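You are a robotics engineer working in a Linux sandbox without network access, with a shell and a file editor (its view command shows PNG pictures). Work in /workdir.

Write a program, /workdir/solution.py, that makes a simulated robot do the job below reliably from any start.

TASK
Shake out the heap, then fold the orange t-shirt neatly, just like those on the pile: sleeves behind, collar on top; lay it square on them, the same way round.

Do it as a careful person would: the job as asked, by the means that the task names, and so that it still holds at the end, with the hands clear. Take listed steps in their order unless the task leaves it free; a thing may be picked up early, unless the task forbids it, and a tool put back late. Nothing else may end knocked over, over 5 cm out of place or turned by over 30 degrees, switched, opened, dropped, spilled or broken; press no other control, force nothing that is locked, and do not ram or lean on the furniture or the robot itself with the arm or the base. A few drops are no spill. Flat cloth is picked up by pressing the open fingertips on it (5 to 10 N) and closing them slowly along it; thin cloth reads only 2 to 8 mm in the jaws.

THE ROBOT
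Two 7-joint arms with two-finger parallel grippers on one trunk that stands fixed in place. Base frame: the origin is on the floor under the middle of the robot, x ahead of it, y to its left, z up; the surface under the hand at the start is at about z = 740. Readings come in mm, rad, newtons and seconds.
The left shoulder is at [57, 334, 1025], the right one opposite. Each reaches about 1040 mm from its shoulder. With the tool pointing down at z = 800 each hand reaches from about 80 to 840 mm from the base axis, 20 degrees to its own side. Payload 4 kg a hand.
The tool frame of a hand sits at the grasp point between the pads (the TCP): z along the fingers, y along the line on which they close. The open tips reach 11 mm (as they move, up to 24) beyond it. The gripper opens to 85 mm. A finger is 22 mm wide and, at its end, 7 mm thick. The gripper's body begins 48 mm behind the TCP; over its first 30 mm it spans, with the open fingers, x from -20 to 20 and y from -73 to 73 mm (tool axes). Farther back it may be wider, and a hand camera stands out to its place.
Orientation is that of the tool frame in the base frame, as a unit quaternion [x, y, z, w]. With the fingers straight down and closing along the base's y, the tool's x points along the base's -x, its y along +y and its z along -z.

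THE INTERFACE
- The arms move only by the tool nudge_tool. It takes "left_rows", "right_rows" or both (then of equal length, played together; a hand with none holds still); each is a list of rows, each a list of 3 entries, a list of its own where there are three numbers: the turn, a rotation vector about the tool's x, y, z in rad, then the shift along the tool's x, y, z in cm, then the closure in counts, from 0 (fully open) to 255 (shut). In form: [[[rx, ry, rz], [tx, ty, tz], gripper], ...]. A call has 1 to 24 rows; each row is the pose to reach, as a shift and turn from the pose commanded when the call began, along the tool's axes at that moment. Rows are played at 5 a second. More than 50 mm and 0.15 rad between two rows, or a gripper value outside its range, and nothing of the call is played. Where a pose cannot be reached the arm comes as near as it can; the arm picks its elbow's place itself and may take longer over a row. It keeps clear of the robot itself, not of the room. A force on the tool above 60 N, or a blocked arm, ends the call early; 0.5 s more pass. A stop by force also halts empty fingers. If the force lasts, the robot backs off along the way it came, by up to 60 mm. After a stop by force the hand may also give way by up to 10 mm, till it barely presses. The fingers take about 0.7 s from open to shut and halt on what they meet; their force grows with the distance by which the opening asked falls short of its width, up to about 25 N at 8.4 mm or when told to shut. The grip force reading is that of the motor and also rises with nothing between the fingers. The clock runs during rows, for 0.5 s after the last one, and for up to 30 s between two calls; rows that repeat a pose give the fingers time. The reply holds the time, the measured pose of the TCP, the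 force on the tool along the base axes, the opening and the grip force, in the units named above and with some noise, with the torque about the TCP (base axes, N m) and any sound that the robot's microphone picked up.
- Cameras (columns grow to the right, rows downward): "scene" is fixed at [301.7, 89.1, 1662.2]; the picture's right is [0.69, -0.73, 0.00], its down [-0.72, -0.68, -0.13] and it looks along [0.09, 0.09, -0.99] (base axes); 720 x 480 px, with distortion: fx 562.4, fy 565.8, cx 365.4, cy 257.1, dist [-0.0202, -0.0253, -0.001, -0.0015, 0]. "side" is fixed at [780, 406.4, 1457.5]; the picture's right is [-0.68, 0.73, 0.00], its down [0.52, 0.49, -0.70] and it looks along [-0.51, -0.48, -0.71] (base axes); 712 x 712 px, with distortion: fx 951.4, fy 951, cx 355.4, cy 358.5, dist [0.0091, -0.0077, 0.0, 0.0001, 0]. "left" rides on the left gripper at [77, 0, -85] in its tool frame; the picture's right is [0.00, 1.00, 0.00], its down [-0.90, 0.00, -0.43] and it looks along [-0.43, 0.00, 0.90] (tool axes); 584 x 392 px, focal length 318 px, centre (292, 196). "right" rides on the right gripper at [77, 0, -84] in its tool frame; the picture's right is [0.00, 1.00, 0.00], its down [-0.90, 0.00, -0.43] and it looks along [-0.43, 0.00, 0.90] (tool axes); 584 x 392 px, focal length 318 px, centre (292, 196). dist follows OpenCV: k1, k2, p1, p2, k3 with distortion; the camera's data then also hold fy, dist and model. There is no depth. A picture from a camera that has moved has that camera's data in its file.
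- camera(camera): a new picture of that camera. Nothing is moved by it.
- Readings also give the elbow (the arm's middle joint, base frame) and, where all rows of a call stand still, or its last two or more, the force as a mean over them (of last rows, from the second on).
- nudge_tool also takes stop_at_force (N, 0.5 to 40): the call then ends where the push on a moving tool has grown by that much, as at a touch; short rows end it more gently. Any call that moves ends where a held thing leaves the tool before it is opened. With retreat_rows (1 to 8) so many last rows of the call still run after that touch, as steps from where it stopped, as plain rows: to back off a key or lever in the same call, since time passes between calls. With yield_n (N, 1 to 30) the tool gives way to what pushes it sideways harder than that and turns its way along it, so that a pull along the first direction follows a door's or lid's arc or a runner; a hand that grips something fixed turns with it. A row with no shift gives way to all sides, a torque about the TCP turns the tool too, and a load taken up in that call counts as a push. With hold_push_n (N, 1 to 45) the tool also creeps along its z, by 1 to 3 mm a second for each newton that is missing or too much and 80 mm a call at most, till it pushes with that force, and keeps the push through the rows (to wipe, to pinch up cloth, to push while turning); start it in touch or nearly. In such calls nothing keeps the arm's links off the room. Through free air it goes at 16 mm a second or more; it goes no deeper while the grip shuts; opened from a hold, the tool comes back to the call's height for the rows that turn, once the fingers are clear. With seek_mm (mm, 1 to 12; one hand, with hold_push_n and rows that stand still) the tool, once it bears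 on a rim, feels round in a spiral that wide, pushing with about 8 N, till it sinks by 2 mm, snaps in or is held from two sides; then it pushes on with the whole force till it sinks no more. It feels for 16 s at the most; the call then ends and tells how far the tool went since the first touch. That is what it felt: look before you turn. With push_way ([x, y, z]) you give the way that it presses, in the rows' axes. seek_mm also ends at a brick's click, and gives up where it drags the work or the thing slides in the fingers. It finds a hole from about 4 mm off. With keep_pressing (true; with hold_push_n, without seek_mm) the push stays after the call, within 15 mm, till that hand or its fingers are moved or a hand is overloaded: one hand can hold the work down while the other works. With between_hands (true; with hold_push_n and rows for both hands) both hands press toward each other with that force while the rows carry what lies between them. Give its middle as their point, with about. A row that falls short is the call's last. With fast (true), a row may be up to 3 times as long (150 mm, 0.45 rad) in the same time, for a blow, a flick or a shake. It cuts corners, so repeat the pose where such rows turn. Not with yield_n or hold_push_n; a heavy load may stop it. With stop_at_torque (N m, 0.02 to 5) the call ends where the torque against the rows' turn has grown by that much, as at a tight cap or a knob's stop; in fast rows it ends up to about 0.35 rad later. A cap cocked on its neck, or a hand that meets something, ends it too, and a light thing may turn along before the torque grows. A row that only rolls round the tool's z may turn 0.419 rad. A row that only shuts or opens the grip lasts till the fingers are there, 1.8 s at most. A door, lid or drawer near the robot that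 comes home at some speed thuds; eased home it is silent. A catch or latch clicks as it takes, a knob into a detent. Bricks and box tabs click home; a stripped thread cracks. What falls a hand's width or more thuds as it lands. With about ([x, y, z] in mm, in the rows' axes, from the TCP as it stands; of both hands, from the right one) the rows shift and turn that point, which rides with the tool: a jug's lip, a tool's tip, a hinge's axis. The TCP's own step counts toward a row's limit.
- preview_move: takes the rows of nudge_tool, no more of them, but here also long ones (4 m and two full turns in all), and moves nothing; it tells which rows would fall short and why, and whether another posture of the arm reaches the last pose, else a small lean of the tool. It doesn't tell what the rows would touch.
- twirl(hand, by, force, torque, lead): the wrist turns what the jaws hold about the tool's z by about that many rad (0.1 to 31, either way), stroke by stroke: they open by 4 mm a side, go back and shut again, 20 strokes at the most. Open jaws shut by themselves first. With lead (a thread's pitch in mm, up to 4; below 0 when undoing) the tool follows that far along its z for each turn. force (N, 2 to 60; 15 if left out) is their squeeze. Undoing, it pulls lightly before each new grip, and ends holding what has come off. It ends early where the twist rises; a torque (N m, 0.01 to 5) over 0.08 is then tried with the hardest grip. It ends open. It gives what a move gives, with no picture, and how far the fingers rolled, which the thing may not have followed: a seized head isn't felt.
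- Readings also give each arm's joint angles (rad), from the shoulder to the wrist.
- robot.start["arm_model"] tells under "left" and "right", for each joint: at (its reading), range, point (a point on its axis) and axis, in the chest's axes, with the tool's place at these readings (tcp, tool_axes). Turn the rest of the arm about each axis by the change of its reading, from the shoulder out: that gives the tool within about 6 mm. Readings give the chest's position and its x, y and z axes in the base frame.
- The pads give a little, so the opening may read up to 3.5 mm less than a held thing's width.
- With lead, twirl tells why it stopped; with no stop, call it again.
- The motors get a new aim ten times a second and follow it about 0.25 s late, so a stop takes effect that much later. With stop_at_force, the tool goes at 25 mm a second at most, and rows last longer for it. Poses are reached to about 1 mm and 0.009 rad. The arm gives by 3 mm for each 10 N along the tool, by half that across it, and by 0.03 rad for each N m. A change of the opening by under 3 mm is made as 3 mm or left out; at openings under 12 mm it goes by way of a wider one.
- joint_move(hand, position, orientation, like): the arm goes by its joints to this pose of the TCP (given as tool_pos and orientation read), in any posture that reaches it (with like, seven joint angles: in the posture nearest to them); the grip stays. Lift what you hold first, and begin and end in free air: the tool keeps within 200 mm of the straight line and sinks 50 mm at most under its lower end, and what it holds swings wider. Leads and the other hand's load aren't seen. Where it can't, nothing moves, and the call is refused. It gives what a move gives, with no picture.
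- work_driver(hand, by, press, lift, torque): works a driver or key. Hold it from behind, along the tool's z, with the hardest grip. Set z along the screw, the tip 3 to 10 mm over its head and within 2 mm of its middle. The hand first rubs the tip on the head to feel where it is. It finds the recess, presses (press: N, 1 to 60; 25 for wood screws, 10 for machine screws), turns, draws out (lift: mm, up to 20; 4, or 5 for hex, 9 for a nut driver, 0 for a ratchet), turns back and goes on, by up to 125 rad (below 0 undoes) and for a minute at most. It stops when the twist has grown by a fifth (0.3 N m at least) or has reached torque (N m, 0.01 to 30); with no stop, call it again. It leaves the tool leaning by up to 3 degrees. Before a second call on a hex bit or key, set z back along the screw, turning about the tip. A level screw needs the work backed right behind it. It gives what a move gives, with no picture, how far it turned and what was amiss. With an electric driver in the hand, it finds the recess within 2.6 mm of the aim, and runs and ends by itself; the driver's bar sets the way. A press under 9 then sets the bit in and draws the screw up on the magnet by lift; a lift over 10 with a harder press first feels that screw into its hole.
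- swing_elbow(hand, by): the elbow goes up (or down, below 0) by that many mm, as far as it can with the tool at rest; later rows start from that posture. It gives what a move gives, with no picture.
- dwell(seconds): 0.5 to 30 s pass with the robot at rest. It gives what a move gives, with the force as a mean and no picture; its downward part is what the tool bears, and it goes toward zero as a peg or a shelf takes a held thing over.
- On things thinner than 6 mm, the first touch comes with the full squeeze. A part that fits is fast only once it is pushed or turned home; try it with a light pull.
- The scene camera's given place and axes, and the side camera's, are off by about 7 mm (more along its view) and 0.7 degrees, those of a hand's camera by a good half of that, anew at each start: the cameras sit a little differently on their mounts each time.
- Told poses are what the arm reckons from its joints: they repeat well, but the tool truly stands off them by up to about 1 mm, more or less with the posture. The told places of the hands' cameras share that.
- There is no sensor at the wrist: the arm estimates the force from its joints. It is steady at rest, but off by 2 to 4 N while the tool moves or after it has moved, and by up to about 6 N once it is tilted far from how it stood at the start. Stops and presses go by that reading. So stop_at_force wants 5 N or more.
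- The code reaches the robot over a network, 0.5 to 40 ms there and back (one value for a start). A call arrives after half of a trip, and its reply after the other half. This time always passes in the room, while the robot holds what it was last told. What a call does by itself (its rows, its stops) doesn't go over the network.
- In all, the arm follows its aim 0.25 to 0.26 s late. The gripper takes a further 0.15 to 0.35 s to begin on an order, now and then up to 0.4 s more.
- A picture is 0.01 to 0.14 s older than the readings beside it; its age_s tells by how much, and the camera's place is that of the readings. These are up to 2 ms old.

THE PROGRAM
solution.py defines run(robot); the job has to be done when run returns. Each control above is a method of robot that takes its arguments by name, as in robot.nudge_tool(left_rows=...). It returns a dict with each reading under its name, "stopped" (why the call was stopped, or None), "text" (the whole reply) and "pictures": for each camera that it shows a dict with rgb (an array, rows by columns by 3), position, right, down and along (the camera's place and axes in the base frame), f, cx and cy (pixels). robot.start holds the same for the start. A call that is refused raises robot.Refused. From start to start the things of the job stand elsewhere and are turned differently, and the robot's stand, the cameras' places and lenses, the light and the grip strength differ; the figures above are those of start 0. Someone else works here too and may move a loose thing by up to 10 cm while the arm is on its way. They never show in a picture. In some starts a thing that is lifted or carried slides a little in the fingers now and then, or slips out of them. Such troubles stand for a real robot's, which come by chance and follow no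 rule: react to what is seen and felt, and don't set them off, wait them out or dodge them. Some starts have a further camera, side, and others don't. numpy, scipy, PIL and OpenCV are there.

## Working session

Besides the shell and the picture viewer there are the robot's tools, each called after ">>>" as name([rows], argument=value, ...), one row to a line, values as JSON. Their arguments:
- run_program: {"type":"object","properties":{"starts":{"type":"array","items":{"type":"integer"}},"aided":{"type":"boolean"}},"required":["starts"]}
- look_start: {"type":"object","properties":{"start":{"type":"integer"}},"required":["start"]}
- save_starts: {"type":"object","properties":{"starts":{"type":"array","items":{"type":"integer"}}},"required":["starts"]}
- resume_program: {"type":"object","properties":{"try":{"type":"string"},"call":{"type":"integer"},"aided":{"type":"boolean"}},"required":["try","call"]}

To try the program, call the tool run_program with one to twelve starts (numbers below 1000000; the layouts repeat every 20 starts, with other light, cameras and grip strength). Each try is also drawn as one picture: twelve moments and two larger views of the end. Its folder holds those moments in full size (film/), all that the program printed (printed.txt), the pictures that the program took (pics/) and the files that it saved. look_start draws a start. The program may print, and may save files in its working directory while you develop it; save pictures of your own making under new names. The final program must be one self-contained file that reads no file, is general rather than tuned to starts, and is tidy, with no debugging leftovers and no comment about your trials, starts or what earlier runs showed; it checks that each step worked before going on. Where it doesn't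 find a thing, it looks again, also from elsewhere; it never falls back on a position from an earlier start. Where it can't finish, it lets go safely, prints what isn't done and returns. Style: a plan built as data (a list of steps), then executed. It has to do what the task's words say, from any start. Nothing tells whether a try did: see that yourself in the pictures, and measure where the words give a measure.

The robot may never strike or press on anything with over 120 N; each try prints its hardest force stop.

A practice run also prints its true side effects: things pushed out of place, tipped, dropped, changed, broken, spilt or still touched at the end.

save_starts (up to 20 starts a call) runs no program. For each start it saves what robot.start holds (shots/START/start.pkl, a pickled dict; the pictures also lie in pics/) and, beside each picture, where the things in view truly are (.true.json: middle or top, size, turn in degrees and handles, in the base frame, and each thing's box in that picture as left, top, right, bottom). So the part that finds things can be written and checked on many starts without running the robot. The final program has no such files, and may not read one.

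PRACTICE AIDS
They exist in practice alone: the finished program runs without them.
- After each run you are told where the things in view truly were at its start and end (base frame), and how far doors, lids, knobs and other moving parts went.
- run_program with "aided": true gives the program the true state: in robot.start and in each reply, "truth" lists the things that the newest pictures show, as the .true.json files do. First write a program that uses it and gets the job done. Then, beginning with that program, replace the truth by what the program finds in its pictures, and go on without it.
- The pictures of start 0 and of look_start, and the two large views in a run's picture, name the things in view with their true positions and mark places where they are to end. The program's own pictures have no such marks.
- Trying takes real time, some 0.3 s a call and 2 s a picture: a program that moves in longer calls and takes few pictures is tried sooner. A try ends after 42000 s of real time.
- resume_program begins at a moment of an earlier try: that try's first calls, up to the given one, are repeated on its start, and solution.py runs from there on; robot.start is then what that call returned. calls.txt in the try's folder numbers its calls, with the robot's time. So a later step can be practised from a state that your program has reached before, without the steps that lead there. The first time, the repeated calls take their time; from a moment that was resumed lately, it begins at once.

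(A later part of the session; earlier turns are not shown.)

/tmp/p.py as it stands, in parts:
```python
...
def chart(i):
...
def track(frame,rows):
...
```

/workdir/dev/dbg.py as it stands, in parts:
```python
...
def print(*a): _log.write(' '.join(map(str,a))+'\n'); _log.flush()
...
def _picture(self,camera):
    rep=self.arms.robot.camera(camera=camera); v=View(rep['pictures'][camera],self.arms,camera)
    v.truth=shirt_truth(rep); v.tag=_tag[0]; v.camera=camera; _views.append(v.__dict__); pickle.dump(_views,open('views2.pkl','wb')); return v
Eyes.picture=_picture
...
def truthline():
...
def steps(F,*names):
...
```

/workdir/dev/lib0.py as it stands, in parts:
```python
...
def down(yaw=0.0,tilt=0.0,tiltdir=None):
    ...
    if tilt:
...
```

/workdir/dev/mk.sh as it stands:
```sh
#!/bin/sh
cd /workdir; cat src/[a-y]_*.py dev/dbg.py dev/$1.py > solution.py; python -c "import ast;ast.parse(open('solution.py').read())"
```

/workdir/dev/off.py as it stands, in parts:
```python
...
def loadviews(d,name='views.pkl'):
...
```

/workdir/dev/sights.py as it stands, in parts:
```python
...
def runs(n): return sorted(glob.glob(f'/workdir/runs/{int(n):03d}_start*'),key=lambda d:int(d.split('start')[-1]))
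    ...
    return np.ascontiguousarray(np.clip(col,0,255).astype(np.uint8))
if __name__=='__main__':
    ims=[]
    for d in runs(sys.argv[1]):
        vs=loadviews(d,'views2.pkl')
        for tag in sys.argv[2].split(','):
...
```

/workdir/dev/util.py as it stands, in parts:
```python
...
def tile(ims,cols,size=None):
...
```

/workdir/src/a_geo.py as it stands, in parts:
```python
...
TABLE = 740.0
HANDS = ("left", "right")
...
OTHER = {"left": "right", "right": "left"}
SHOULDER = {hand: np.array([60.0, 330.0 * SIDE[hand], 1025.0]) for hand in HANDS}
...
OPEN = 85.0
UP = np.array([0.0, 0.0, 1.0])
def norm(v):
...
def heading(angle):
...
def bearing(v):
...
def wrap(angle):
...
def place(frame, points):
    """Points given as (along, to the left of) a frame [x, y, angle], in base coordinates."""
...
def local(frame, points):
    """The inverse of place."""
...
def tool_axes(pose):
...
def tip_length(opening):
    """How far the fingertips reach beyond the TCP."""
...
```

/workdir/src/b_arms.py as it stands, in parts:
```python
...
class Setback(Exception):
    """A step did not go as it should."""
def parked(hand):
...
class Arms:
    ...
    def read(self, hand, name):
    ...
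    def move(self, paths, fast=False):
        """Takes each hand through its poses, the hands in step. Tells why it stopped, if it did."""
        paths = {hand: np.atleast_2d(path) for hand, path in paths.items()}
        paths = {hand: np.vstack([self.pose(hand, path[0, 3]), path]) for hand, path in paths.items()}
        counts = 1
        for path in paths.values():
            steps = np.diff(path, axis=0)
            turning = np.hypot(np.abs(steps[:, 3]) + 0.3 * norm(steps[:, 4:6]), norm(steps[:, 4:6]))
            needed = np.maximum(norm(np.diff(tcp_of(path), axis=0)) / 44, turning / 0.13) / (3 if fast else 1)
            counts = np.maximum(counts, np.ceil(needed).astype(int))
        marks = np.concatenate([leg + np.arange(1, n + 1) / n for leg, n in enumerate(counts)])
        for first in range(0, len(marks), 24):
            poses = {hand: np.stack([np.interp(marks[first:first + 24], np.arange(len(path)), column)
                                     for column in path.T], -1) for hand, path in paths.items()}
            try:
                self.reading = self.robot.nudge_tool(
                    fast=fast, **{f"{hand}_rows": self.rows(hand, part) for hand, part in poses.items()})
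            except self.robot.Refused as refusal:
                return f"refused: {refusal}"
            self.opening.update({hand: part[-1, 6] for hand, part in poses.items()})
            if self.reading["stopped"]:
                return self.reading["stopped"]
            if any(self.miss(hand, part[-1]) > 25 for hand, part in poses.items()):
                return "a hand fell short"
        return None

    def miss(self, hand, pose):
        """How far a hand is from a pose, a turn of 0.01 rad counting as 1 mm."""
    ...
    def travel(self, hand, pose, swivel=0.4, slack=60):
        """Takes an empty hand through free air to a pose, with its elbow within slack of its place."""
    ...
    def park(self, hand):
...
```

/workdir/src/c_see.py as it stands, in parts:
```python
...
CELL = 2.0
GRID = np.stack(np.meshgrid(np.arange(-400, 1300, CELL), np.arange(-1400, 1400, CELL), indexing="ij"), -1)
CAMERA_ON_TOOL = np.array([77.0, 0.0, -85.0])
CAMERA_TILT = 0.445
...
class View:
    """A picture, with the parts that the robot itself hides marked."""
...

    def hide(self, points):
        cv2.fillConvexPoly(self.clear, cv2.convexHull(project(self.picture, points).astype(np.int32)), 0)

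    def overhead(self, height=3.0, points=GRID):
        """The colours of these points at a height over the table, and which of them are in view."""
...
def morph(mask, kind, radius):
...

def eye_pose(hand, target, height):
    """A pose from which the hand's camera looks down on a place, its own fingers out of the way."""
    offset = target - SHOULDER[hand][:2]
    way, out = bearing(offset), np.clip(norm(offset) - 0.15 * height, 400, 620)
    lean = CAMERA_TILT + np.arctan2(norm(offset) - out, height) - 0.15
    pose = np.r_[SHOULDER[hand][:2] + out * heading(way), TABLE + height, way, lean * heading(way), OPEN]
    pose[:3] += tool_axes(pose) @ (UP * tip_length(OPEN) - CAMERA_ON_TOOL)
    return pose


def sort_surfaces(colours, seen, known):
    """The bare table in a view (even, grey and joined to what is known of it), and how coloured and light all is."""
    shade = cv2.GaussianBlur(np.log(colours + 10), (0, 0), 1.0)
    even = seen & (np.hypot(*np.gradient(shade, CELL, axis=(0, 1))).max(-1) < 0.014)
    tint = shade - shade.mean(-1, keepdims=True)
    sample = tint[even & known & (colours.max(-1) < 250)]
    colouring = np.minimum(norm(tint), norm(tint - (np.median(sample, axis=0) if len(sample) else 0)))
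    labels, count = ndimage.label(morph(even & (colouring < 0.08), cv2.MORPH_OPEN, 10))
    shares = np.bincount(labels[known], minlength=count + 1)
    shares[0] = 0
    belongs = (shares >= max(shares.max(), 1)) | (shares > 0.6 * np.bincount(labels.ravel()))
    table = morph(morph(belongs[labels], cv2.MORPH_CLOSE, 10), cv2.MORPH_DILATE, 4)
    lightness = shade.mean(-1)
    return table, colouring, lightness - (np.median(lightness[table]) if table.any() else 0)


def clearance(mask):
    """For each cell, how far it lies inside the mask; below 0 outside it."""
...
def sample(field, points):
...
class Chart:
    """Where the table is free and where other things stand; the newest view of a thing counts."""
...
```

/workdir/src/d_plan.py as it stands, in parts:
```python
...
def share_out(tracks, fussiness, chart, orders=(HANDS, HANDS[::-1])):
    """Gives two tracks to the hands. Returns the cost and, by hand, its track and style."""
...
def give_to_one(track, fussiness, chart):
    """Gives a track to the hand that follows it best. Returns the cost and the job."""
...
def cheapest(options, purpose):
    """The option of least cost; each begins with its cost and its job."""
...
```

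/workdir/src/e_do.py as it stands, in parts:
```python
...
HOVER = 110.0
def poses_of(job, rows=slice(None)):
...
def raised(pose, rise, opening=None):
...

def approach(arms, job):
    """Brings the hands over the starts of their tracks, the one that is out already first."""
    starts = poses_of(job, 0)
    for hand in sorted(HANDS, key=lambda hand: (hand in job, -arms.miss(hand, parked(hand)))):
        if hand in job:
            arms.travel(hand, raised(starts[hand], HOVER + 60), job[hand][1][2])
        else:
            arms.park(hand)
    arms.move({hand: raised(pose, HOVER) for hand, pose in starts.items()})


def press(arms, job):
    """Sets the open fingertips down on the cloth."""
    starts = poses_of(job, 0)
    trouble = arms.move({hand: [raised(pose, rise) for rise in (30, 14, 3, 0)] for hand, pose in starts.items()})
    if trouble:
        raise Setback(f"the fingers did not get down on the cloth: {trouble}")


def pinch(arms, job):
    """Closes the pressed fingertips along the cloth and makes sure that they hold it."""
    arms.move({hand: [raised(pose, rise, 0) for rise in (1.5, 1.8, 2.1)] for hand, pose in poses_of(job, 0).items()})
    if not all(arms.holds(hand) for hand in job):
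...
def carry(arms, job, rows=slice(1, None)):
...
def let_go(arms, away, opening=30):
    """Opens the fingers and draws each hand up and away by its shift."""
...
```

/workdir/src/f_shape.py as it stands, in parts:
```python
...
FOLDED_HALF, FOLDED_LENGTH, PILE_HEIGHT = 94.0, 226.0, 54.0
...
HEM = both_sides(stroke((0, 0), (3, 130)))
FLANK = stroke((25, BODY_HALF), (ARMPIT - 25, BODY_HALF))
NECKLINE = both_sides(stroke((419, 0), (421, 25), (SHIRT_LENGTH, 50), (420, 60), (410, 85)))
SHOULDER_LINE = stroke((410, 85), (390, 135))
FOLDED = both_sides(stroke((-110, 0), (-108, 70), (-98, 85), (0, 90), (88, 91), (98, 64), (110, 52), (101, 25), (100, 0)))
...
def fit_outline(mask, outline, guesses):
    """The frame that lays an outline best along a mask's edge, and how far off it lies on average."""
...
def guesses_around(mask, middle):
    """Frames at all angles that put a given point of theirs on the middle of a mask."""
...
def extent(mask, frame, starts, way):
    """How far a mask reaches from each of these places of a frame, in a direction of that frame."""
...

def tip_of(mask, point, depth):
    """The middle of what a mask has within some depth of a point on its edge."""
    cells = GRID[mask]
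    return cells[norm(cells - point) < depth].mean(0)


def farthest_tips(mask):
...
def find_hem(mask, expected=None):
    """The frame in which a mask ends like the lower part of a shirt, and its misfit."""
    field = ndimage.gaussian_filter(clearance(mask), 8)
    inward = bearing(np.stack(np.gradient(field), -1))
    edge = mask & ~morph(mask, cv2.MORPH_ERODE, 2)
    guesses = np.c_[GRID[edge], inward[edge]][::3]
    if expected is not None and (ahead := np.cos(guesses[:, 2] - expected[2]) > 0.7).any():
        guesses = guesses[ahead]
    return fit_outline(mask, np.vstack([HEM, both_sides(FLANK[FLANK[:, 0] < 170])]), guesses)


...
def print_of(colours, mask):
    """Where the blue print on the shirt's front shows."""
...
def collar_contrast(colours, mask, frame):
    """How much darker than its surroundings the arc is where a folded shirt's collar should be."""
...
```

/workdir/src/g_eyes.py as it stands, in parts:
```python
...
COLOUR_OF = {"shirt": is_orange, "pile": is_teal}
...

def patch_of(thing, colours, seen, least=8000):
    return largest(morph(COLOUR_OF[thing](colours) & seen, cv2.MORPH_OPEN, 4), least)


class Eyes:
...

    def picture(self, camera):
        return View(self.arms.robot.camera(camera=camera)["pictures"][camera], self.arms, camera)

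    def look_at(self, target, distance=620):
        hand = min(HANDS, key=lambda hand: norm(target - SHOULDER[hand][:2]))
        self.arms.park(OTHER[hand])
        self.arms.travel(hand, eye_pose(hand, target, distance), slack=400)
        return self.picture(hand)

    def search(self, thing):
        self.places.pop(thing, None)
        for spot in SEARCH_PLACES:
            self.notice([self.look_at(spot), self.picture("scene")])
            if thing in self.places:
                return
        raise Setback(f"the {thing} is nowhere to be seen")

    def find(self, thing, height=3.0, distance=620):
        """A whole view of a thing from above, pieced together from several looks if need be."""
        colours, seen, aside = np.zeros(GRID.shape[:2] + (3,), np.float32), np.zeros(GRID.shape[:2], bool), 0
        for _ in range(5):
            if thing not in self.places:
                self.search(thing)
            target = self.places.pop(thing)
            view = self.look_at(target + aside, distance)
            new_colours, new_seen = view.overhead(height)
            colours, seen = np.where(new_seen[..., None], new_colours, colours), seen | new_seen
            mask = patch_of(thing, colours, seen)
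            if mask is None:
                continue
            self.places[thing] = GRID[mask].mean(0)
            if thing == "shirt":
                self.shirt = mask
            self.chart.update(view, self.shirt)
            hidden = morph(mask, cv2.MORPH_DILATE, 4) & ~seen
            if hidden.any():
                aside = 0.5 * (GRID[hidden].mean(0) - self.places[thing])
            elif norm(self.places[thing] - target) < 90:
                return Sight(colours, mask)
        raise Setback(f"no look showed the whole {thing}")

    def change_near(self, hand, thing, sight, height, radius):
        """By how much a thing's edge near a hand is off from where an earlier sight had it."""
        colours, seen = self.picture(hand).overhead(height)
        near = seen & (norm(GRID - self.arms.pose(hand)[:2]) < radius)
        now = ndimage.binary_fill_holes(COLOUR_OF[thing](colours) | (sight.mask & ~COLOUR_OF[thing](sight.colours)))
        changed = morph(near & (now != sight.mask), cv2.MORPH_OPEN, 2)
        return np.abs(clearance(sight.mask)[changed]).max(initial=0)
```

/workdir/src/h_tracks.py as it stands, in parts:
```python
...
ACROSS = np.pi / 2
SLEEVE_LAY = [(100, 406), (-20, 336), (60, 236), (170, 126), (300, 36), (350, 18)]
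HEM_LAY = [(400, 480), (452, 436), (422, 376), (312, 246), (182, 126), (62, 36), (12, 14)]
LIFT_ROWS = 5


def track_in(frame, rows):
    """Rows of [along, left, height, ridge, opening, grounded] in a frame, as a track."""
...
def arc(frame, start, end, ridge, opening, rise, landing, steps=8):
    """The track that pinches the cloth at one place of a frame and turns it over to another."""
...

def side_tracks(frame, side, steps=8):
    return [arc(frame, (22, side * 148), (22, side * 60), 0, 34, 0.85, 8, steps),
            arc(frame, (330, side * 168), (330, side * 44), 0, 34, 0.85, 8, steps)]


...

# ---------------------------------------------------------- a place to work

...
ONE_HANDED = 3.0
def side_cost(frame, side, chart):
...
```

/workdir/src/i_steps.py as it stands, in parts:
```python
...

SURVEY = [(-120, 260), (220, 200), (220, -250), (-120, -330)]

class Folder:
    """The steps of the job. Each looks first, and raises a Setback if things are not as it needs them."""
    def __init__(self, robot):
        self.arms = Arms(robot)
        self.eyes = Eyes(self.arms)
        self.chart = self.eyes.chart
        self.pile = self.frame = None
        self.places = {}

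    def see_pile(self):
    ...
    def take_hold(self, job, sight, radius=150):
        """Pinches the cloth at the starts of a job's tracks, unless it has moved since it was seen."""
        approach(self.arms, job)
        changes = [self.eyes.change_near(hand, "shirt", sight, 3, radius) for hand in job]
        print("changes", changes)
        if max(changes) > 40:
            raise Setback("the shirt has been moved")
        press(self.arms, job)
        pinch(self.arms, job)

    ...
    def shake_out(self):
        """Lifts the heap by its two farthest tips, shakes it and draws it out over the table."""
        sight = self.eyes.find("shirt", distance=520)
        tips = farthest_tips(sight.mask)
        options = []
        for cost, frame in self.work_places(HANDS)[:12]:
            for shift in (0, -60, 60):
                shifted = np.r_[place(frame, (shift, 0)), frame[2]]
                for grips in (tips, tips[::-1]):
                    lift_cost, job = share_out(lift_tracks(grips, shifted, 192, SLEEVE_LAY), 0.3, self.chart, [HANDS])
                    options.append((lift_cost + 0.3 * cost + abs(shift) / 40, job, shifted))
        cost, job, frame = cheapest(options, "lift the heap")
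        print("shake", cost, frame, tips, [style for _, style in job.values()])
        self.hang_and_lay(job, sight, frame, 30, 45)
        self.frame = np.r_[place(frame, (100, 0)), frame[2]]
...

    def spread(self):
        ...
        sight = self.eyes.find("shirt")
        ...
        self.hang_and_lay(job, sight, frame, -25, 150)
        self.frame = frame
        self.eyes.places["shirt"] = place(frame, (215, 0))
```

View /workdir/view/a.png

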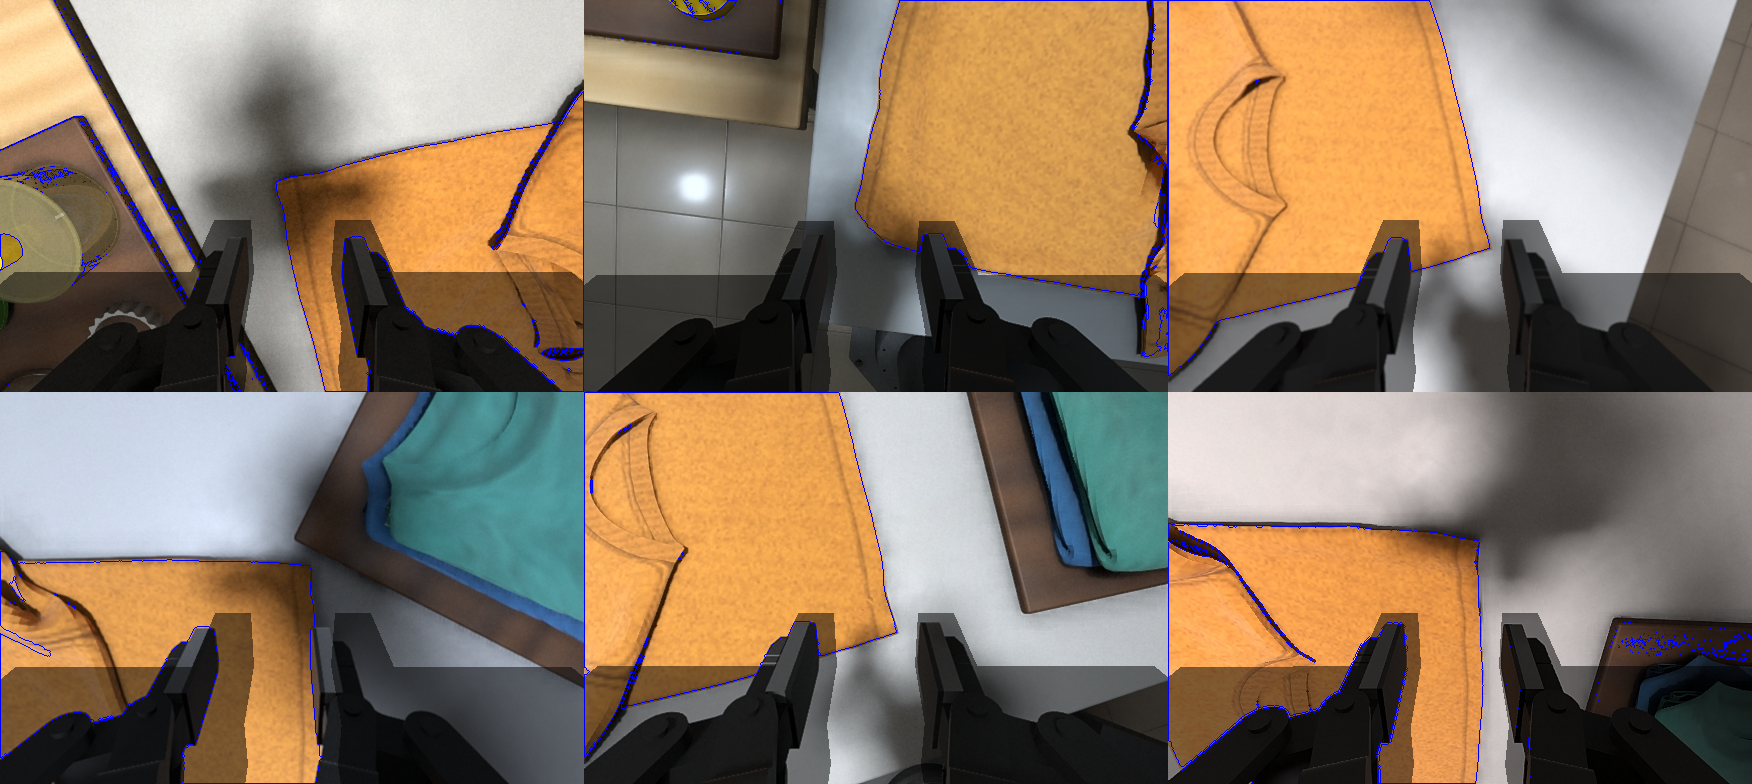

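```bash
cd /workdir; python - <<'E'
import re
s=open('src/c_see.py').read()
a=s.index("def eye_pose"); b=s.index("def sort_surfaces")
s=s[:a]+'''def eye_pose(hand, target, height, roll=0.0):
    """A pose from which the hand's camera looks down on a place, its own fingers out of the way."""
    offset = target - SHOULDER[hand][:2]
    way, out = bearing(offset), np.clip(norm(offset) - 0.15 * height, 400, 520 if roll else 620)
    lean = (CAMERA_TILT - 0.15) * heading(way + roll) + np.arctan2(norm(offset) - out, height) * heading(way)
    pose = np.r_[SHOULDER[hand][:2] + out * heading(way), TABLE + height, way + roll, lean, OPEN]
    pose[:3] += tool_axes(pose) @ (UP * tip_length(OPEN) - CAMERA_ON_TOOL)
    return pose


'''+s[b:]
s=s.replace('''    def hide(self, points):''','''    def slips(self):
        """How what it shows on the table shifts as the camera shifts to its right and down."""
        axes, along = np.array([self.picture["right"], self.picture["down"]]), self.picture["along"]
        return (axes - axes[:, 2:] * along / along[2])[:, :2].T

    def correct(self, shift):
        self.picture["position"] = self.picture["position"] + shift @ np.array([self.picture["right"], self.picture["down"]])

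    def hide(self, points):''')
open('src/c_see.py','w').write(s)

s=open('src/g_eyes.py').read()
s=s.replace("        self.places = {}\n","        self.places, self.mounts = {}, {}\n")
a=s.index("    def picture("); b=s.index("    def search")
s=s[:a]+'''    def picture(self, camera):
        view = View(self.arms.robot.camera(camera=camera)["pictures"][camera], self.arms, camera)
        view.correct(self.mounts.get(camera, np.zeros(2)))
        return view

    def look_at(self, target, distance=620, roll=0.0):
        hand = nearest_hand(target)
        self.arms.park(OTHER[hand])
        self.arms.travel(hand, eye_pose(hand, target, distance, roll), slack=400)
        return self.picture(hand)

    def calibrate(self, thing, height):
        """Finds how the nearest camera is off on its mount: rolled both ways it must show a thing in one place."""
        target, middles, slips = self.places[thing], [], []
        for roll in (-1.1, 1.1):
            view = self.look_at(target, 560, roll)
            colours, seen = view.overhead(height)
            mask = patch_of(thing, colours, seen)
            if mask is None or (morph(mask, cv2.MORPH_DILATE, 2) & ~seen).any():
                return
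            middles.append(GRID[mask].mean(0))
            slips.append(view.slips())
        shift = np.linalg.solve(slips[0] - slips[1], middles[1] - middles[0])
        print("mount", nearest_hand(target), shift)
        if norm(shift) < 22:
            self.mounts[nearest_hand(target)] = shift

'''+s[b:]
s=s.replace('''            target = self.places.pop(thing)
''','''            if nearest_hand(self.places[thing]) not in self.mounts and not seen.any():
                self.calibrate(thing, height)
            target = self.places.pop(thing)
''')
s=s.replace('''def patch_of(''','''def nearest_hand(target):
    return min(HANDS, key=lambda hand: norm(target - SHOULDER[hand][:2]))


def patch_of(''')
a=s.index("    def change_near")
s=s[:a]+'''    def change_near(self, hand, thing, sight, height, radius):
        """The area near a hand in which a thing's edge is no longer where an earlier sight had it."""
        colours, seen = self.picture(hand).overhead(height)
        now, depth = COLOUR_OF[thing](colours), clearance(sight.mask)
        changed = np.where(now, depth < -12, (depth > 12) & COLOUR_OF[thing](sight.colours))
        near = seen & (norm(GRID - self.arms.pose(hand)[:2]) < radius)
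        return morph(near & changed, cv2.MORPH_OPEN, 4).sum() * CELL**2
'''
open('src/g_eyes.py','w').write(s)

s=open('src/b_arms.py').read()
s=s.replace('''            except self.robot.Refused as refusal:
                raise Setback(f"the {hand} arm found no way: {refusal}")''','''            except self.robot.Refused as refusal:
                if self.miss(hand, pose) > 25:
                    raise Setback(f"the {hand} arm found no way: {refusal}")''')
open('src/b_arms.py','w').write(s)

s=open('src/e_do.py').read()
a=s.index("def approach"); b=s.index("def press")
s=s[:a]+'''def approach(arms, job):
    """Brings the hands over the starts of their tracks, the one that is out already first if it can."""
    starts = poses_of(job, 0)
    order = sorted(HANDS, key=lambda hand: (hand in job, -arms.miss(hand, parked(hand))))

    def bring(hands, rise):
        for hand in hands:
            if hand in job:
                arms.travel(hand, raised(starts[hand], rise), job[hand][1][2])
            else:
                arms.park(hand)

    try:
        bring(order, HOVER + 60)
    except Setback:
        for hand in order[::-1]:
            arms.park(hand)
        bring(order[::-1], HOVER + 140)
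    arms.move({hand: raised(pose, HOVER) for hand, pose in starts.items()})


'''+s[b:]
open('src/e_do.py','w').write(s)

s=open('dev/dbg.py').read()
s=s.replace("v=View(rep['pictures'][camera],self.arms,camera)\n","v=View(rep['pictures'][camera],self.arms,camera); v.correct(self.mounts.get(camera,np.zeros(2)))\n")
s=s.replace("v.camera=camera;","v.camera=camera; v.tip=self.arms.pose(camera) if camera in HANDS else None;")
open('dev/dbg.py','w').write(s)

s=open('src/f_shape.py').read()
s+='''

def find_packet(colours, mask):
    """The frame of the folded shirt, turned away from the end with the print, and its misfit."""
    guesses, printed = guesses_around(mask, (0, 0)), print_of(colours, mask)
    if printed.sum() * CELL**2 < 300:
        raise Setback("the front of the folded shirt does not show")
    away = bearing(GRID[mask].mean(0) - GRID[printed].mean(0))
    frame, misfit = fit_outline(mask, FOLDED, guesses[np.cos(guesses[:, 2] - away) > 0.7])
    along = np.arange(-70, 71, 10.0)
    slope, offset = np.polyfit(along, midline(mask, frame, along), 1)
    frame = np.r_[place(frame, (0, offset)), frame[2] + slope]
    across = np.c_[np.zeros(13), np.arange(-60, 61, 10)]
    ahead, behind = extent(mask, frame, across, (1, 0)).max(), np.median(extent(mask, frame, across, (-1, 0)))
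    return np.r_[place(frame, ((ahead - behind) / 2, 0)), frame[2]], misfit


def find_shirt(mask, guess, open_sides):
    """The frame of the shirt lying flat with these sides not yet folded in, and its misfit."""
    outline = [HEM[np.abs(HEM[:, 1]) < 70], NECKLINE[np.abs(NECKLINE[:, 1]) < 65]]
    for side in open_sides:
        outline += [part * [1, side] for part in (HEM[HEM[:, 1] > 70], FLANK, SHOULDER_LINE)]
    guesses = guess + np.array([(x, y, turn) for x in (-30, 0, 30) for y in (-30, 0, 30) for turn in (-0.15, 0, 0.15)])
    return fit_outline(mask, np.vstack(outline), guesses)
'''
s=s.replace('''def tip_of(''','''def edge(mask, frame, along, side):
    """How far out to a side a mask's edge lies, at these places along a frame."""
    return extent(mask, frame, np.c_[along, np.zeros(len(along))], (0, side))


def midline(mask, frame, along):
    return (edge(mask, frame, along, 1) - edge(mask, frame, along, -1)) / 2


def tip_of(''')
s=s.replace("    edge = mask & ~morph(mask, cv2.MORPH_ERODE, 2)\n    guesses = np.c_[GRID[edge], inward[edge]][::3]","    rim = mask & ~morph(mask, cv2.MORPH_ERODE, 2)\n    guesses = np.c_[GRID[rim], inward[rim]][::3]")
open('src/f_shape.py','w').write(s)

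s=open('src/h_tracks.py').read()
s=s.replace("SLEEVE_LAY = [(100, 406), (-20, 336), (60, 236), (170, 126), (300, 36), (350, 18)]","SLEEVE_LAY = [(110, 406), (10, 336), (90, 236), (200, 126), (320, 36), (370, 18)]")
s=s.replace("HEM_LAY = [(400, 480), (452, 436), (422, 376), (312, 246), (182, 126), (62, 36), (12, 14)]","HEM_LAY = [(400, 480), (452, 436), (422, 376), (314, 246), (188, 126), (70, 36), (22, 14)]")
a=s.index("def side_tracks"); b=s.index("# ---------------------------------------------------------- a place")
s=s[:a]+'''def side_tracks(frame, side, grips=(148, 168), creases=(FOLDED_HALF, FOLDED_HALF), steps=8):
    """The tracks at hem and sleeve that fold a side over, so that it creases this far from the middle."""
    return [arc(frame, (along, side * grip), (along, side * (2 * crease - grip + slack)), 0, 34, 0.85, 8, steps)
            for along, grip, crease, slack in zip(SIDE_GRIPS, grips, creases, SIDE_SLACKS)]


def half_tracks(frame, start=0.0, end=0.0, steps=10):
    """The tracks that bring the shoulders down on the hem, their middle going from start to end across."""
    return [arc(frame, (402, start + side * 62), (HALF_END, end + side * 62), ACROSS, 38, 0.8, 20, steps)
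            for side in (1, -1)]


def push_track(frames, height):
    """The track of open fingers that slide what lies under them through these frames."""
    return np.c_[frames[:, :2], np.full(len(frames), height), frames[:, 2], np.tile([80, 1], (len(frames), 1))]


def draw_track(pile, grip, end):
    """The track that pinches a packet beside the pile and draws it up and across, in the pile's frame."""
    side = np.sign(grip[1])
    lefts = [side * (FOLDED_HALF + 40)] + list(np.linspace(side * (FOLDED_HALF + 20), end[1], 9)[[0, 1, 3, 4, 5, 6, 7, 8]])
    heights = [40, 80, 115, 146, 150, 148, 132, 102, 70]
    alongs = np.interp(range(len(heights)), [0, 3], [grip[0], end[0]])
    return track_in(pile, [[*grip, 2, 0, 50, 1]] + [[*row, 0, 0, 0] for row in zip(alongs, lefts, heights)])


'''+s[b:]
s=s.replace("LIFT_ROWS = 5\n","LIFT_ROWS = 5\nSIDE_GRIPS, SIDE_SLACKS = (22, 330), (32, 38)\nHALF_END = 0\n")
s+='''

def sweeps(start, goal):
    """Smooth ways, bent to either side, of sliding a frame to a goal."""
    time = np.linspace(0, 1, 13)[:, None]
    aside = heading(bearing(goal[:2] - start[:2]) + ACROSS)
    straight = start + time * np.r_[goal[:2] - start[:2], wrap(goal[2] - start[2])]
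    return [straight + np.r_[aside * bend, 0] * np.sin(np.pi * time) for bend in range(-300, 301, 30)]


def sweep_cost(frames, chart):
    """Grows with the length of a way, and where a packet on it nears things or hangs over the table's edge."""
    rim = place(frames[1:, None], FOLDED[::4])
    crowding = np.maximum(25 - sample(chart.to_things, rim).min(-1), 0) / 12
    overhang = np.maximum(-5 - sample(chart.room, rim).min(-1), 0) / 25
    return norm(np.diff(frames[:, :2], axis=0)).sum() / 300 + (crowding**2 + overhang**2).max()
'''
open('src/h_tracks.py','w').write(s)

s=open('src/i_steps.py').read()
s=s.replace("if max(changes) > 40:","if max(changes) > 700:")
s=s.replace('''        tips = farthest_tips(sight.mask)
''','''        tips = sorted(farthest_tips(sight.mask), key=lambda tip: norm(tip - SHOULDER["left"][:2])
                      - norm(tip - SHOULDER["right"][:2]))
''')
s=s.replace("for grips in (tips, tips[::-1]):","for grips, crossing in ((tips, 0), (tips[::-1], 10)):")
s=s.replace("abs(shift) / 40, job","abs(shift) / 40 + crossing, job")
s=s.replace("        self.frame = frame\n","        self.frame, self.open_sides = frame, [1, -1]\n")
s+='''
    def see_flat(self):
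        sight = self.eyes.find("shirt", 5)
        self.frame, misfit = find_shirt(sight.mask, self.frame, self.open_sides)
        along = np.array([20, 60, 100, 160, 220, 280, 330, 370])
        print("flat", self.frame, misfit, "L", edge(sight.mask, self.frame, along, 1), "R", edge(sight.mask, self.frame, along, -1))
        if misfit > 6 or print_of(*sight).sum() * CELL**2 > 300:
            raise Setback("the shirt does not lie flat on its face")
        return sight

    def turn_over(self, job, sight, away, opening):
        self.take_hold(job, sight)
        carry(self.arms, job)
        let_go(self.arms, dict.fromkeys(job, away), opening)

    def fold_side(self):
        """Folds a side and its sleeve over the back; the second side is made parallel to the first."""
        sight = self.see_flat()
        side = max(self.open_sides, key=lambda side: side_cost(self.frame, side, self.chart))
        creases = np.full(2, FOLDED_HALF)
        if len(self.open_sides) == 1:
            along = np.arange(30, 361, 15.0)
            first = np.polyval(np.polyfit(along, edge(sight.mask, self.frame, along, -side), 1), SIDE_GRIPS) - FOLDED_HALF
            creases += np.clip(0.4 * first.mean() - first, -15, 15)
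        away = -side * 50 * heading(self.frame[2] + ACROSS)

        def tracks():
            grips = np.minimum(edge(sight.mask, self.frame, SIDE_GRIPS, side) - (11, 20), (152, 168))
            print("side", side, "grips", grips, "creases", creases)
            return side_tracks(self.frame, side, grips, creases)

        cost, job = share_out(tracks(), 1, self.chart)
        print("both", cost, job and [style for _, style in job.values()])
        if cost < ONE_HANDED + 1:
            self.turn_over(job, sight, away, 30)
        else:
            for end in (0, 1):
                if end:
                    sight = self.eyes.find("shirt", 5)
                    self.frame, _ = find_shirt(sight.mask, self.frame, set(self.open_sides) - {side})
                _, job = cheapest([give_to_one(tracks()[end], 3, self.chart)], "fold a side")
                self.turn_over(job, sight, away, 30)
        self.open_sides.remove(side)

    def push(self, job):
        approach(self.arms, job)
        press(self.arms, job)
        carry(self.arms, job)
        let_go(self.arms, dict.fromkeys(job, np.zeros(2)))

    def fold_in_half(self):
        """Takes the strip by its shoulders and lays them on the hem."""
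        sight = self.see_flat()
        start, end = (np.median(midline(sight.mask, self.frame, np.arange(a, a + 101, 10.0))) for a in (280, 20))
        cost, job = share_out(half_tracks(self.frame, start, end), 4, self.chart)
        print("half", start, end, cost, job and [style for _, style in job.values()])
        cheapest([(cost, job)], "fold the strip in half")
        self.turn_over(job, sight, -40 * heading(self.frame[2]), 22)
        self.eyes.places["shirt"] = place(self.frame, (105, 0))

    def see_packet(self, height=12):
        sight = self.eyes.find("shirt", height, 450)
        self.frame, misfit = find_packet(*sight)
        along, across = np.arange(-90, 91, 30.0), np.c_[np.zeros(5), np.arange(-70, 71, 35)]
        print("packet", self.frame, misfit, "L", edge(sight.mask, self.frame, along, 1), "R", edge(sight.mask, self.frame, along, -1),
              "top", extent(sight.mask, self.frame, across, (1, 0)), "fold", extent(sight.mask, self.frame, across, (-1, 0)),
              "collar", 100 * collar_contrast(*sight, self.frame))
        truthline()
        return sight

    def line_up(self):
        """Slides the folded shirt beside the pile and turns it the same way round."""
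        self.see_pile()
        for _ in range(4):
            self.see_packet()
            along, left = local(self.pile, self.frame)
            print("beside", along, left, np.degrees(wrap(self.frame[2] - self.pile[2])))
            if abs(along) < 20 and abs(abs(left) - BESIDE) < 22 and abs(wrap(self.frame[2] - self.pile[2])) < 0.06:
                return
            goals = [np.r_[place(self.pile, (0, side * BESIDE)), self.pile[2]] for side in (1, -1)]
            ways = sorted(((sweep_cost(way, self.chart), way) for goal in goals for way in sweeps(self.frame, goal)),
                          key=lambda option: option[0])[:5]
            options = []
            for way_cost, way in ways:
                for dropped in (0, 3, 6, 9):
                    cost, job = give_to_one(push_track(way[:len(way) - dropped], 4), 0, self.chart)
                    options.append((cost + way_cost + 2 * dropped, job))
            cost, job = cheapest(options, "slide the folded shirt")
            (track, style), = job.values()
            print("push", cost, list(job), style, len(track), track[0, :4], track[-1, :4], ways[0][0])
            self.push(job)
            self.eyes.places["shirt"] = track[-1, :2]
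        raise Setback("the folded shirt did not come to lie beside the pile")

    def lay_on_pile(self):
        """Pinches the folded shirt's near edge and draws it up onto the pile."""
        self.see_pile()
        sight = self.see_packet()
        side = np.sign(local(self.pile, self.frame)[1])
        half = np.median(edge(sight.mask, self.frame, np.arange(-20, 21, 10.0), -side))
        grip = local(self.pile, place(self.frame, (0, -side * (half - 12))))
        cost, job = cheapest([give_to_one(draw_track(self.pile, grip, (0, -side * (half - 9))), 50, self.chart)],
                             "draw the shirt onto the pile")
        print("draw", cost, list(job), [style for _, style in job.values()], grip, half)
        self.turn_over(job, sight, -side * 20 * heading(self.pile[2] + ACROSS), 30)
        self.eyes.places["shirt"] = self.pile[:2]

    def inspect(self):
        self.see_packet(PILE_HEIGHT + 12)
        print("on pile", local(self.pile, self.frame), np.degrees(wrap(self.frame[2] - self.pile[2])))
'''
s=s.replace("SURVEY = [","BESIDE = 262.0\nSURVEY = [")
s=s.replace("        self.places = {}\n","        self.places, self.open_sides = {}, []\n")
s=s.replace("        if misfit > 6 or print_of","        if misfit > 9 or print_of")
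open('src/i_steps.py','w').write(s)
E
cat > dev/x7.py <<'E'
def run(robot):
    F=Folder(robot)
    steps(F,'survey','shake_out','spread','fold_side','fold_side','fold_in_half','line_up','lay_on_pile','inspect')
E
dev/mk.sh x7
cat > dev/t1.py <<'E'
exec(open('/workdir/dev/sights.py').read().split("if __name__")[0])
for d in runs(26):
    vs=loadviews(d,'views2.pkl'); w=[v for v in vs if v.tag=='flat']
    if not w: continue
    room,things,pile,frame=pickle.load(open(d+'/state.pkl','rb')); ch=Chart(); ch.room,ch.to_things=room,things
    col,seen=w[-1].overhead(5); m=patch_of('shirt',col,seen); f,mis=find_shirt(m,frame,[1,-1])
    print(d[-2:],local(frame,f),round(mis,1),edge(m,f,SIDE_GRIPS,1),edge(m,f,SIDE_GRIPS,-1),[round(share_out(side_tracks(f,g),1,ch)[0],2) for g in (1,-1)],round(share_out(half_tracks(f),4,ch)[0],2))
    p=np.r_[place(f,(105,0)),f[2]+np.pi]
    for side in (1,-1):
        goal=np.r_[place(pile,(0,side*BESIDE)),pile[2]]; c,way=min(((sweep_cost(w,ch),w) for w in sweeps(p,goal)),key=lambda o:o[0])
        c2,job=give_to_one(push_track(way,4),0,ch); c3,j3=give_to_one(draw_track(pile,(0,side*180),(0,-side*85)),50,ch)
        print('    ',side,round(c,2),round(c2,2),job and list(job),round(c3,2),j3 and [(h,j[1]) for h,j in j3.items()])
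print(draw_track(np.zeros(3),(0,180),(0,-85)))
E
python dev/t1.py
```

```text
21 [-8.38 -1.59] 3.2 [158. 184.] [162. 198.] [np.float64(0.18), np.float64(1.16)] 2.49
     1 0.5 0.14 ['right'] 0.62 [('right', array([0.  , 0.  , 0.45]))]
     -1 57.31 0.16 ['right'] 0.92 [('right', array([0.  , 0.  , 0.45]))]
23 [-15.99   2.53] 5.7 [163. 218.] [163. 193.] [np.float64(0.22), np.float64(0.23)] 3.21
     1 0.28 0.14 ['left'] 0.46 [('right', array([ 0.  , -0.3 ,  0.45]))]
     -1 13.82 0.2 ['right'] 0.87 [('right', array([0.  , 0.  , 0.45]))]
24 [-33.68 -55.29] 14.4 [ 12. 123.] [105. 184.] [np.float64(2.06), np.float64(0.47)] 1.17
     1 0.21 0.06 ['right'] 0.85 [('right', array([ 0.  , -0.3 ,  0.45]))]
     -1 32.41 0.12 ['right'] 0.51 [('right', array([0.  , 0.  , 0.45]))]
26 [-17.67  -7.78] 3.6 [155. 200.] [160. 194.] [np.float64(0.69), 100.0] 3.45
     1 0.86 0.08 ['right'] 0.52 [('right', array([0.  , 0.  , 0.45]))]
     -1 40.34 0.83 ['right'] 0.81 [('right', array([0.  , 0.  , 0.45]))]
27 [-20.6   -1.73] 5.3 [156. 196.] [145. 185.] [np.float64(0.46), 100.0] 1.65
     1 0.94 0.32 ['right'] 0.46 [('right', array([ 0.  , -0.3 ,  0.45]))]
     -1 18.34 0.73 ['right'] 0.93 [('right', array([0.  , 0.  , 0.45]))]
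34 [-20.8  -10.66] 2.8 [164. 196.] [156. 191.] [np.float64(1.05), 100.0] 5.66
     1 0.59 0.16 ['right'] 0.54 [('right', array([0.  , 0.  , 0.45]))]
     -1 26.99 1.09 ['right'] 0.94 [('right', array([0.  , 0.  , 0.45]))]
35 [-11.09  -1.42] 5.2 [161. 221.] [162. 200.] [np.float64(1.43), 100.0] 3.54
     1 0.98 0.08 ['right'] 0.66 [('right', array([ 0.  , -0.3 ,  0.45]))]
     -1 42.87 0.18 ['right'] 0.47 [('right', array([0.  , 0.  , 0.45]))]
38 [2.39 5.24] 9.6 [159. 233.] [158. 214.] [np.float64(0.72), 100.0] 1.32
     1 0.13 0.09 ['left'] 0.53 [('left', array([0.  , 0.  , 0.45]))]
     -1 38.66 100.0 None 1.6 [('right', array([0.  , 0.  , 0.45]))]
[[  0.   180.     2.     0.    50.     1.  ]
 [  0.   134.    40.     0.     0.     0.  ]
 [  0.   114.    80.     0.     0.     0.  ]
 [  0.    89.12 115.     0.     0.     0.  ]
 [  0.    39.38 146.     0.     0.     0.  ]
 [  0.    14.5  150.     0.     0.     0.  ]
 [ -0.   -10.38 148.     0.     0.     0.  ]
 [ -0.   -35.25 132.     0.     0.     0.  ]
 [ -0.   -60.12 102.     0.     0.     0.  ]
 [ -0.   -85.    70.     0.     0.     0.  ]]
```

```bash
cd /workdir && ls src dev && wc -l src/*.py dev/dbg.py dev/x7.py && cat dev/x7.py dev/dbg.py dev/mk.sh
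```

```text
dev:
charts.py
dbg.py
e1.py
e10.py
e11.py
e12.py
e13.py
e14.py
e15.py
e16.py
e17.py
e2.py
e3.py
e4.py
e5.py
e6.py
e7.py
e8.py
e9.py
kin.py
lay20.py
layouts.py
lib0.py
lib1.py
lib1b.py
mk.sh
off.py
p0.py
p1.py
p2.py
p3.py
s1.py
show.py
sights.py
t1.py
top.py
util.py
v1.py
v2.py
v3.py
x1.py
x2.py
x3.py
x4.py
x5.py
x6.py
x7.py

src:
a_geo.py
b_arms.py
c_see.py
d_plan.py
e_do.py
f_shape.py
g_eyes.py
h_tracks.py
i_steps.py
  130 src/a_geo.py
   98 src/b_arms.py
  164 src/c_see.py
   93 src/d_plan.py
   76 src/e_do.py
  139 src/f_shape.py
  101 src/g_eyes.py
  132 src/h_tracks.py
  205 src/i_steps.py
   61 dev/dbg.py
    3 dev/x7.py
 1202 total
def run(robot):
    F=Folder(robot)
    steps(F,'survey','shake_out','spread','fold_side','fold_side','fold_in_half','line_up','lay_on_pile','inspect')


import time, pickle
_log=open('log.txt','w'); _t=[time.time()]
def print(*a): _log.write(' '.join(map(str,a))+'\n'); _log.flush()
np.set_printoptions(suppress=True,linewidth=200,precision=2)
def show(arms,tag=''):
    l=arms.reading; t=time.time(); d=t-_t[0]; _t[0]=t
    print(f'[{d:3.0f}]',tag,'t',l['time_s'],*[f"{h[0]} p{np.round(arms.pose(h)[:3]).astype(int)} F{l[h+'_ft_force']} w{l[h+'_width']}" for h in HANDS])
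def shirt_truth(rep):
    t=rep.get('truth')
    if isinstance(t,dict): t=t.get('things',t)
    for k in t or []:
        if 'orange' in k['name']: return k
def snap(arms,*cams):
    k=None
    for c in cams: k=shirt_truth(arms.robot.camera(camera=c)) or k
    if k: print('   truth',np.array(k['own_corners'],int).tolist(),'neck',k['neck'],'open',k['lies_open'],'top',k['top_z'])
    return k
def tframe(k):
    H=np.array(k['own_corners'][0][:2]); N=np.array(k['neck'][:2]); al=bearing(N-H)-np.arctan2(158,418)
    return np.r_[H+158*heading(al+np.pi/2),al]
def peek(arms,P,hand='right',H=480):
    arms.park(OTHER[hand]); arms.travel(hand,eye_pose(hand,np.asarray(P,float),H),slack=400); return snap(arms,hand)
class NoChart: to_things=np.full(GRID.shape[:2],500.); room=to_things
def fix(arms):
    for h in HANDS: arms.opening[h]=float(np.clip(arms.read(h,'width'),0,85))
def slide_track(f0,f1,pt,h,w=80,n=6,rot=1.0):
    out=[]
    for t in np.linspace(0,1,n+1):
        mid=place(f0,pt)*(1-t)+place(f1,pt)*t
        out.append([*mid,h,f0[2]+rot*(f1[2]-f0[2])*t+np.pi/2,w,1])
    return np.array(out)
def about(f,pt,d,da): 
    m=place(f,pt)+d; return np.r_[place(np.r_[m,f[2]+da],-np.array(pt,float)),f[2]+da]
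def do_slide(arms,job):
    approach(arms,job); show(arms,'hover'); press(arms,job); show(arms,'pressed'); carry(arms,job); show(arms,'slid'); snap(arms,'side')
    let_go(arms,{h:np.zeros(2) for h in job})
_views=[]; _tag=['']
def _picture(self,camera):
    rep=self.arms.robot.camera(camera=camera); v=View(rep['pictures'][camera],self.arms,camera); v.correct(self.mounts.get(camera,np.zeros(2)))
    v.truth=shirt_truth(rep); v.tag=_tag[0]; v.camera=camera; v.tip=self.arms.pose(camera) if camera in HANDS else None; _views.append(v.__dict__); pickle.dump(_views,open('views2.pkl','wb')); return v
Eyes.picture=_picture
def _traced(name):
    f=globals()[name]
    def g(arms,*a,**k):
        try: return f(arms,*a,**k)
        finally: show(arms,name)
    globals()[name]=g
for _n in ('approach','press','pinch','carry','shake','let_go'): _traced(_n)
def truthline():
    k=_views[-1]['truth'] if _views else None
    if k: print('   truth',np.array(k['own_corners'],int).tolist(),'neck',k['neck'],'open',k['lies_open'],'top',k['top_z'])
def steps(F,*names):
    for n in names:
        _tag[0]=n; print('==',n)
        try: getattr(F,n)()
        except Setback as e:
            print('SETBACK',e); show(F.arms); snap(F.arms,'scene'); return False
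        finally: pickle.dump((F.chart.room,F.chart.to_things,F.pile,F.frame),open('state.pkl','wb'))
    return True
#!/bin/sh
cd /workdir; cat src/[a-y]_*.py dev/dbg.py dev/$1.py > solution.py; python -c "import ast;ast.parse(open('solution.py').read())"
```

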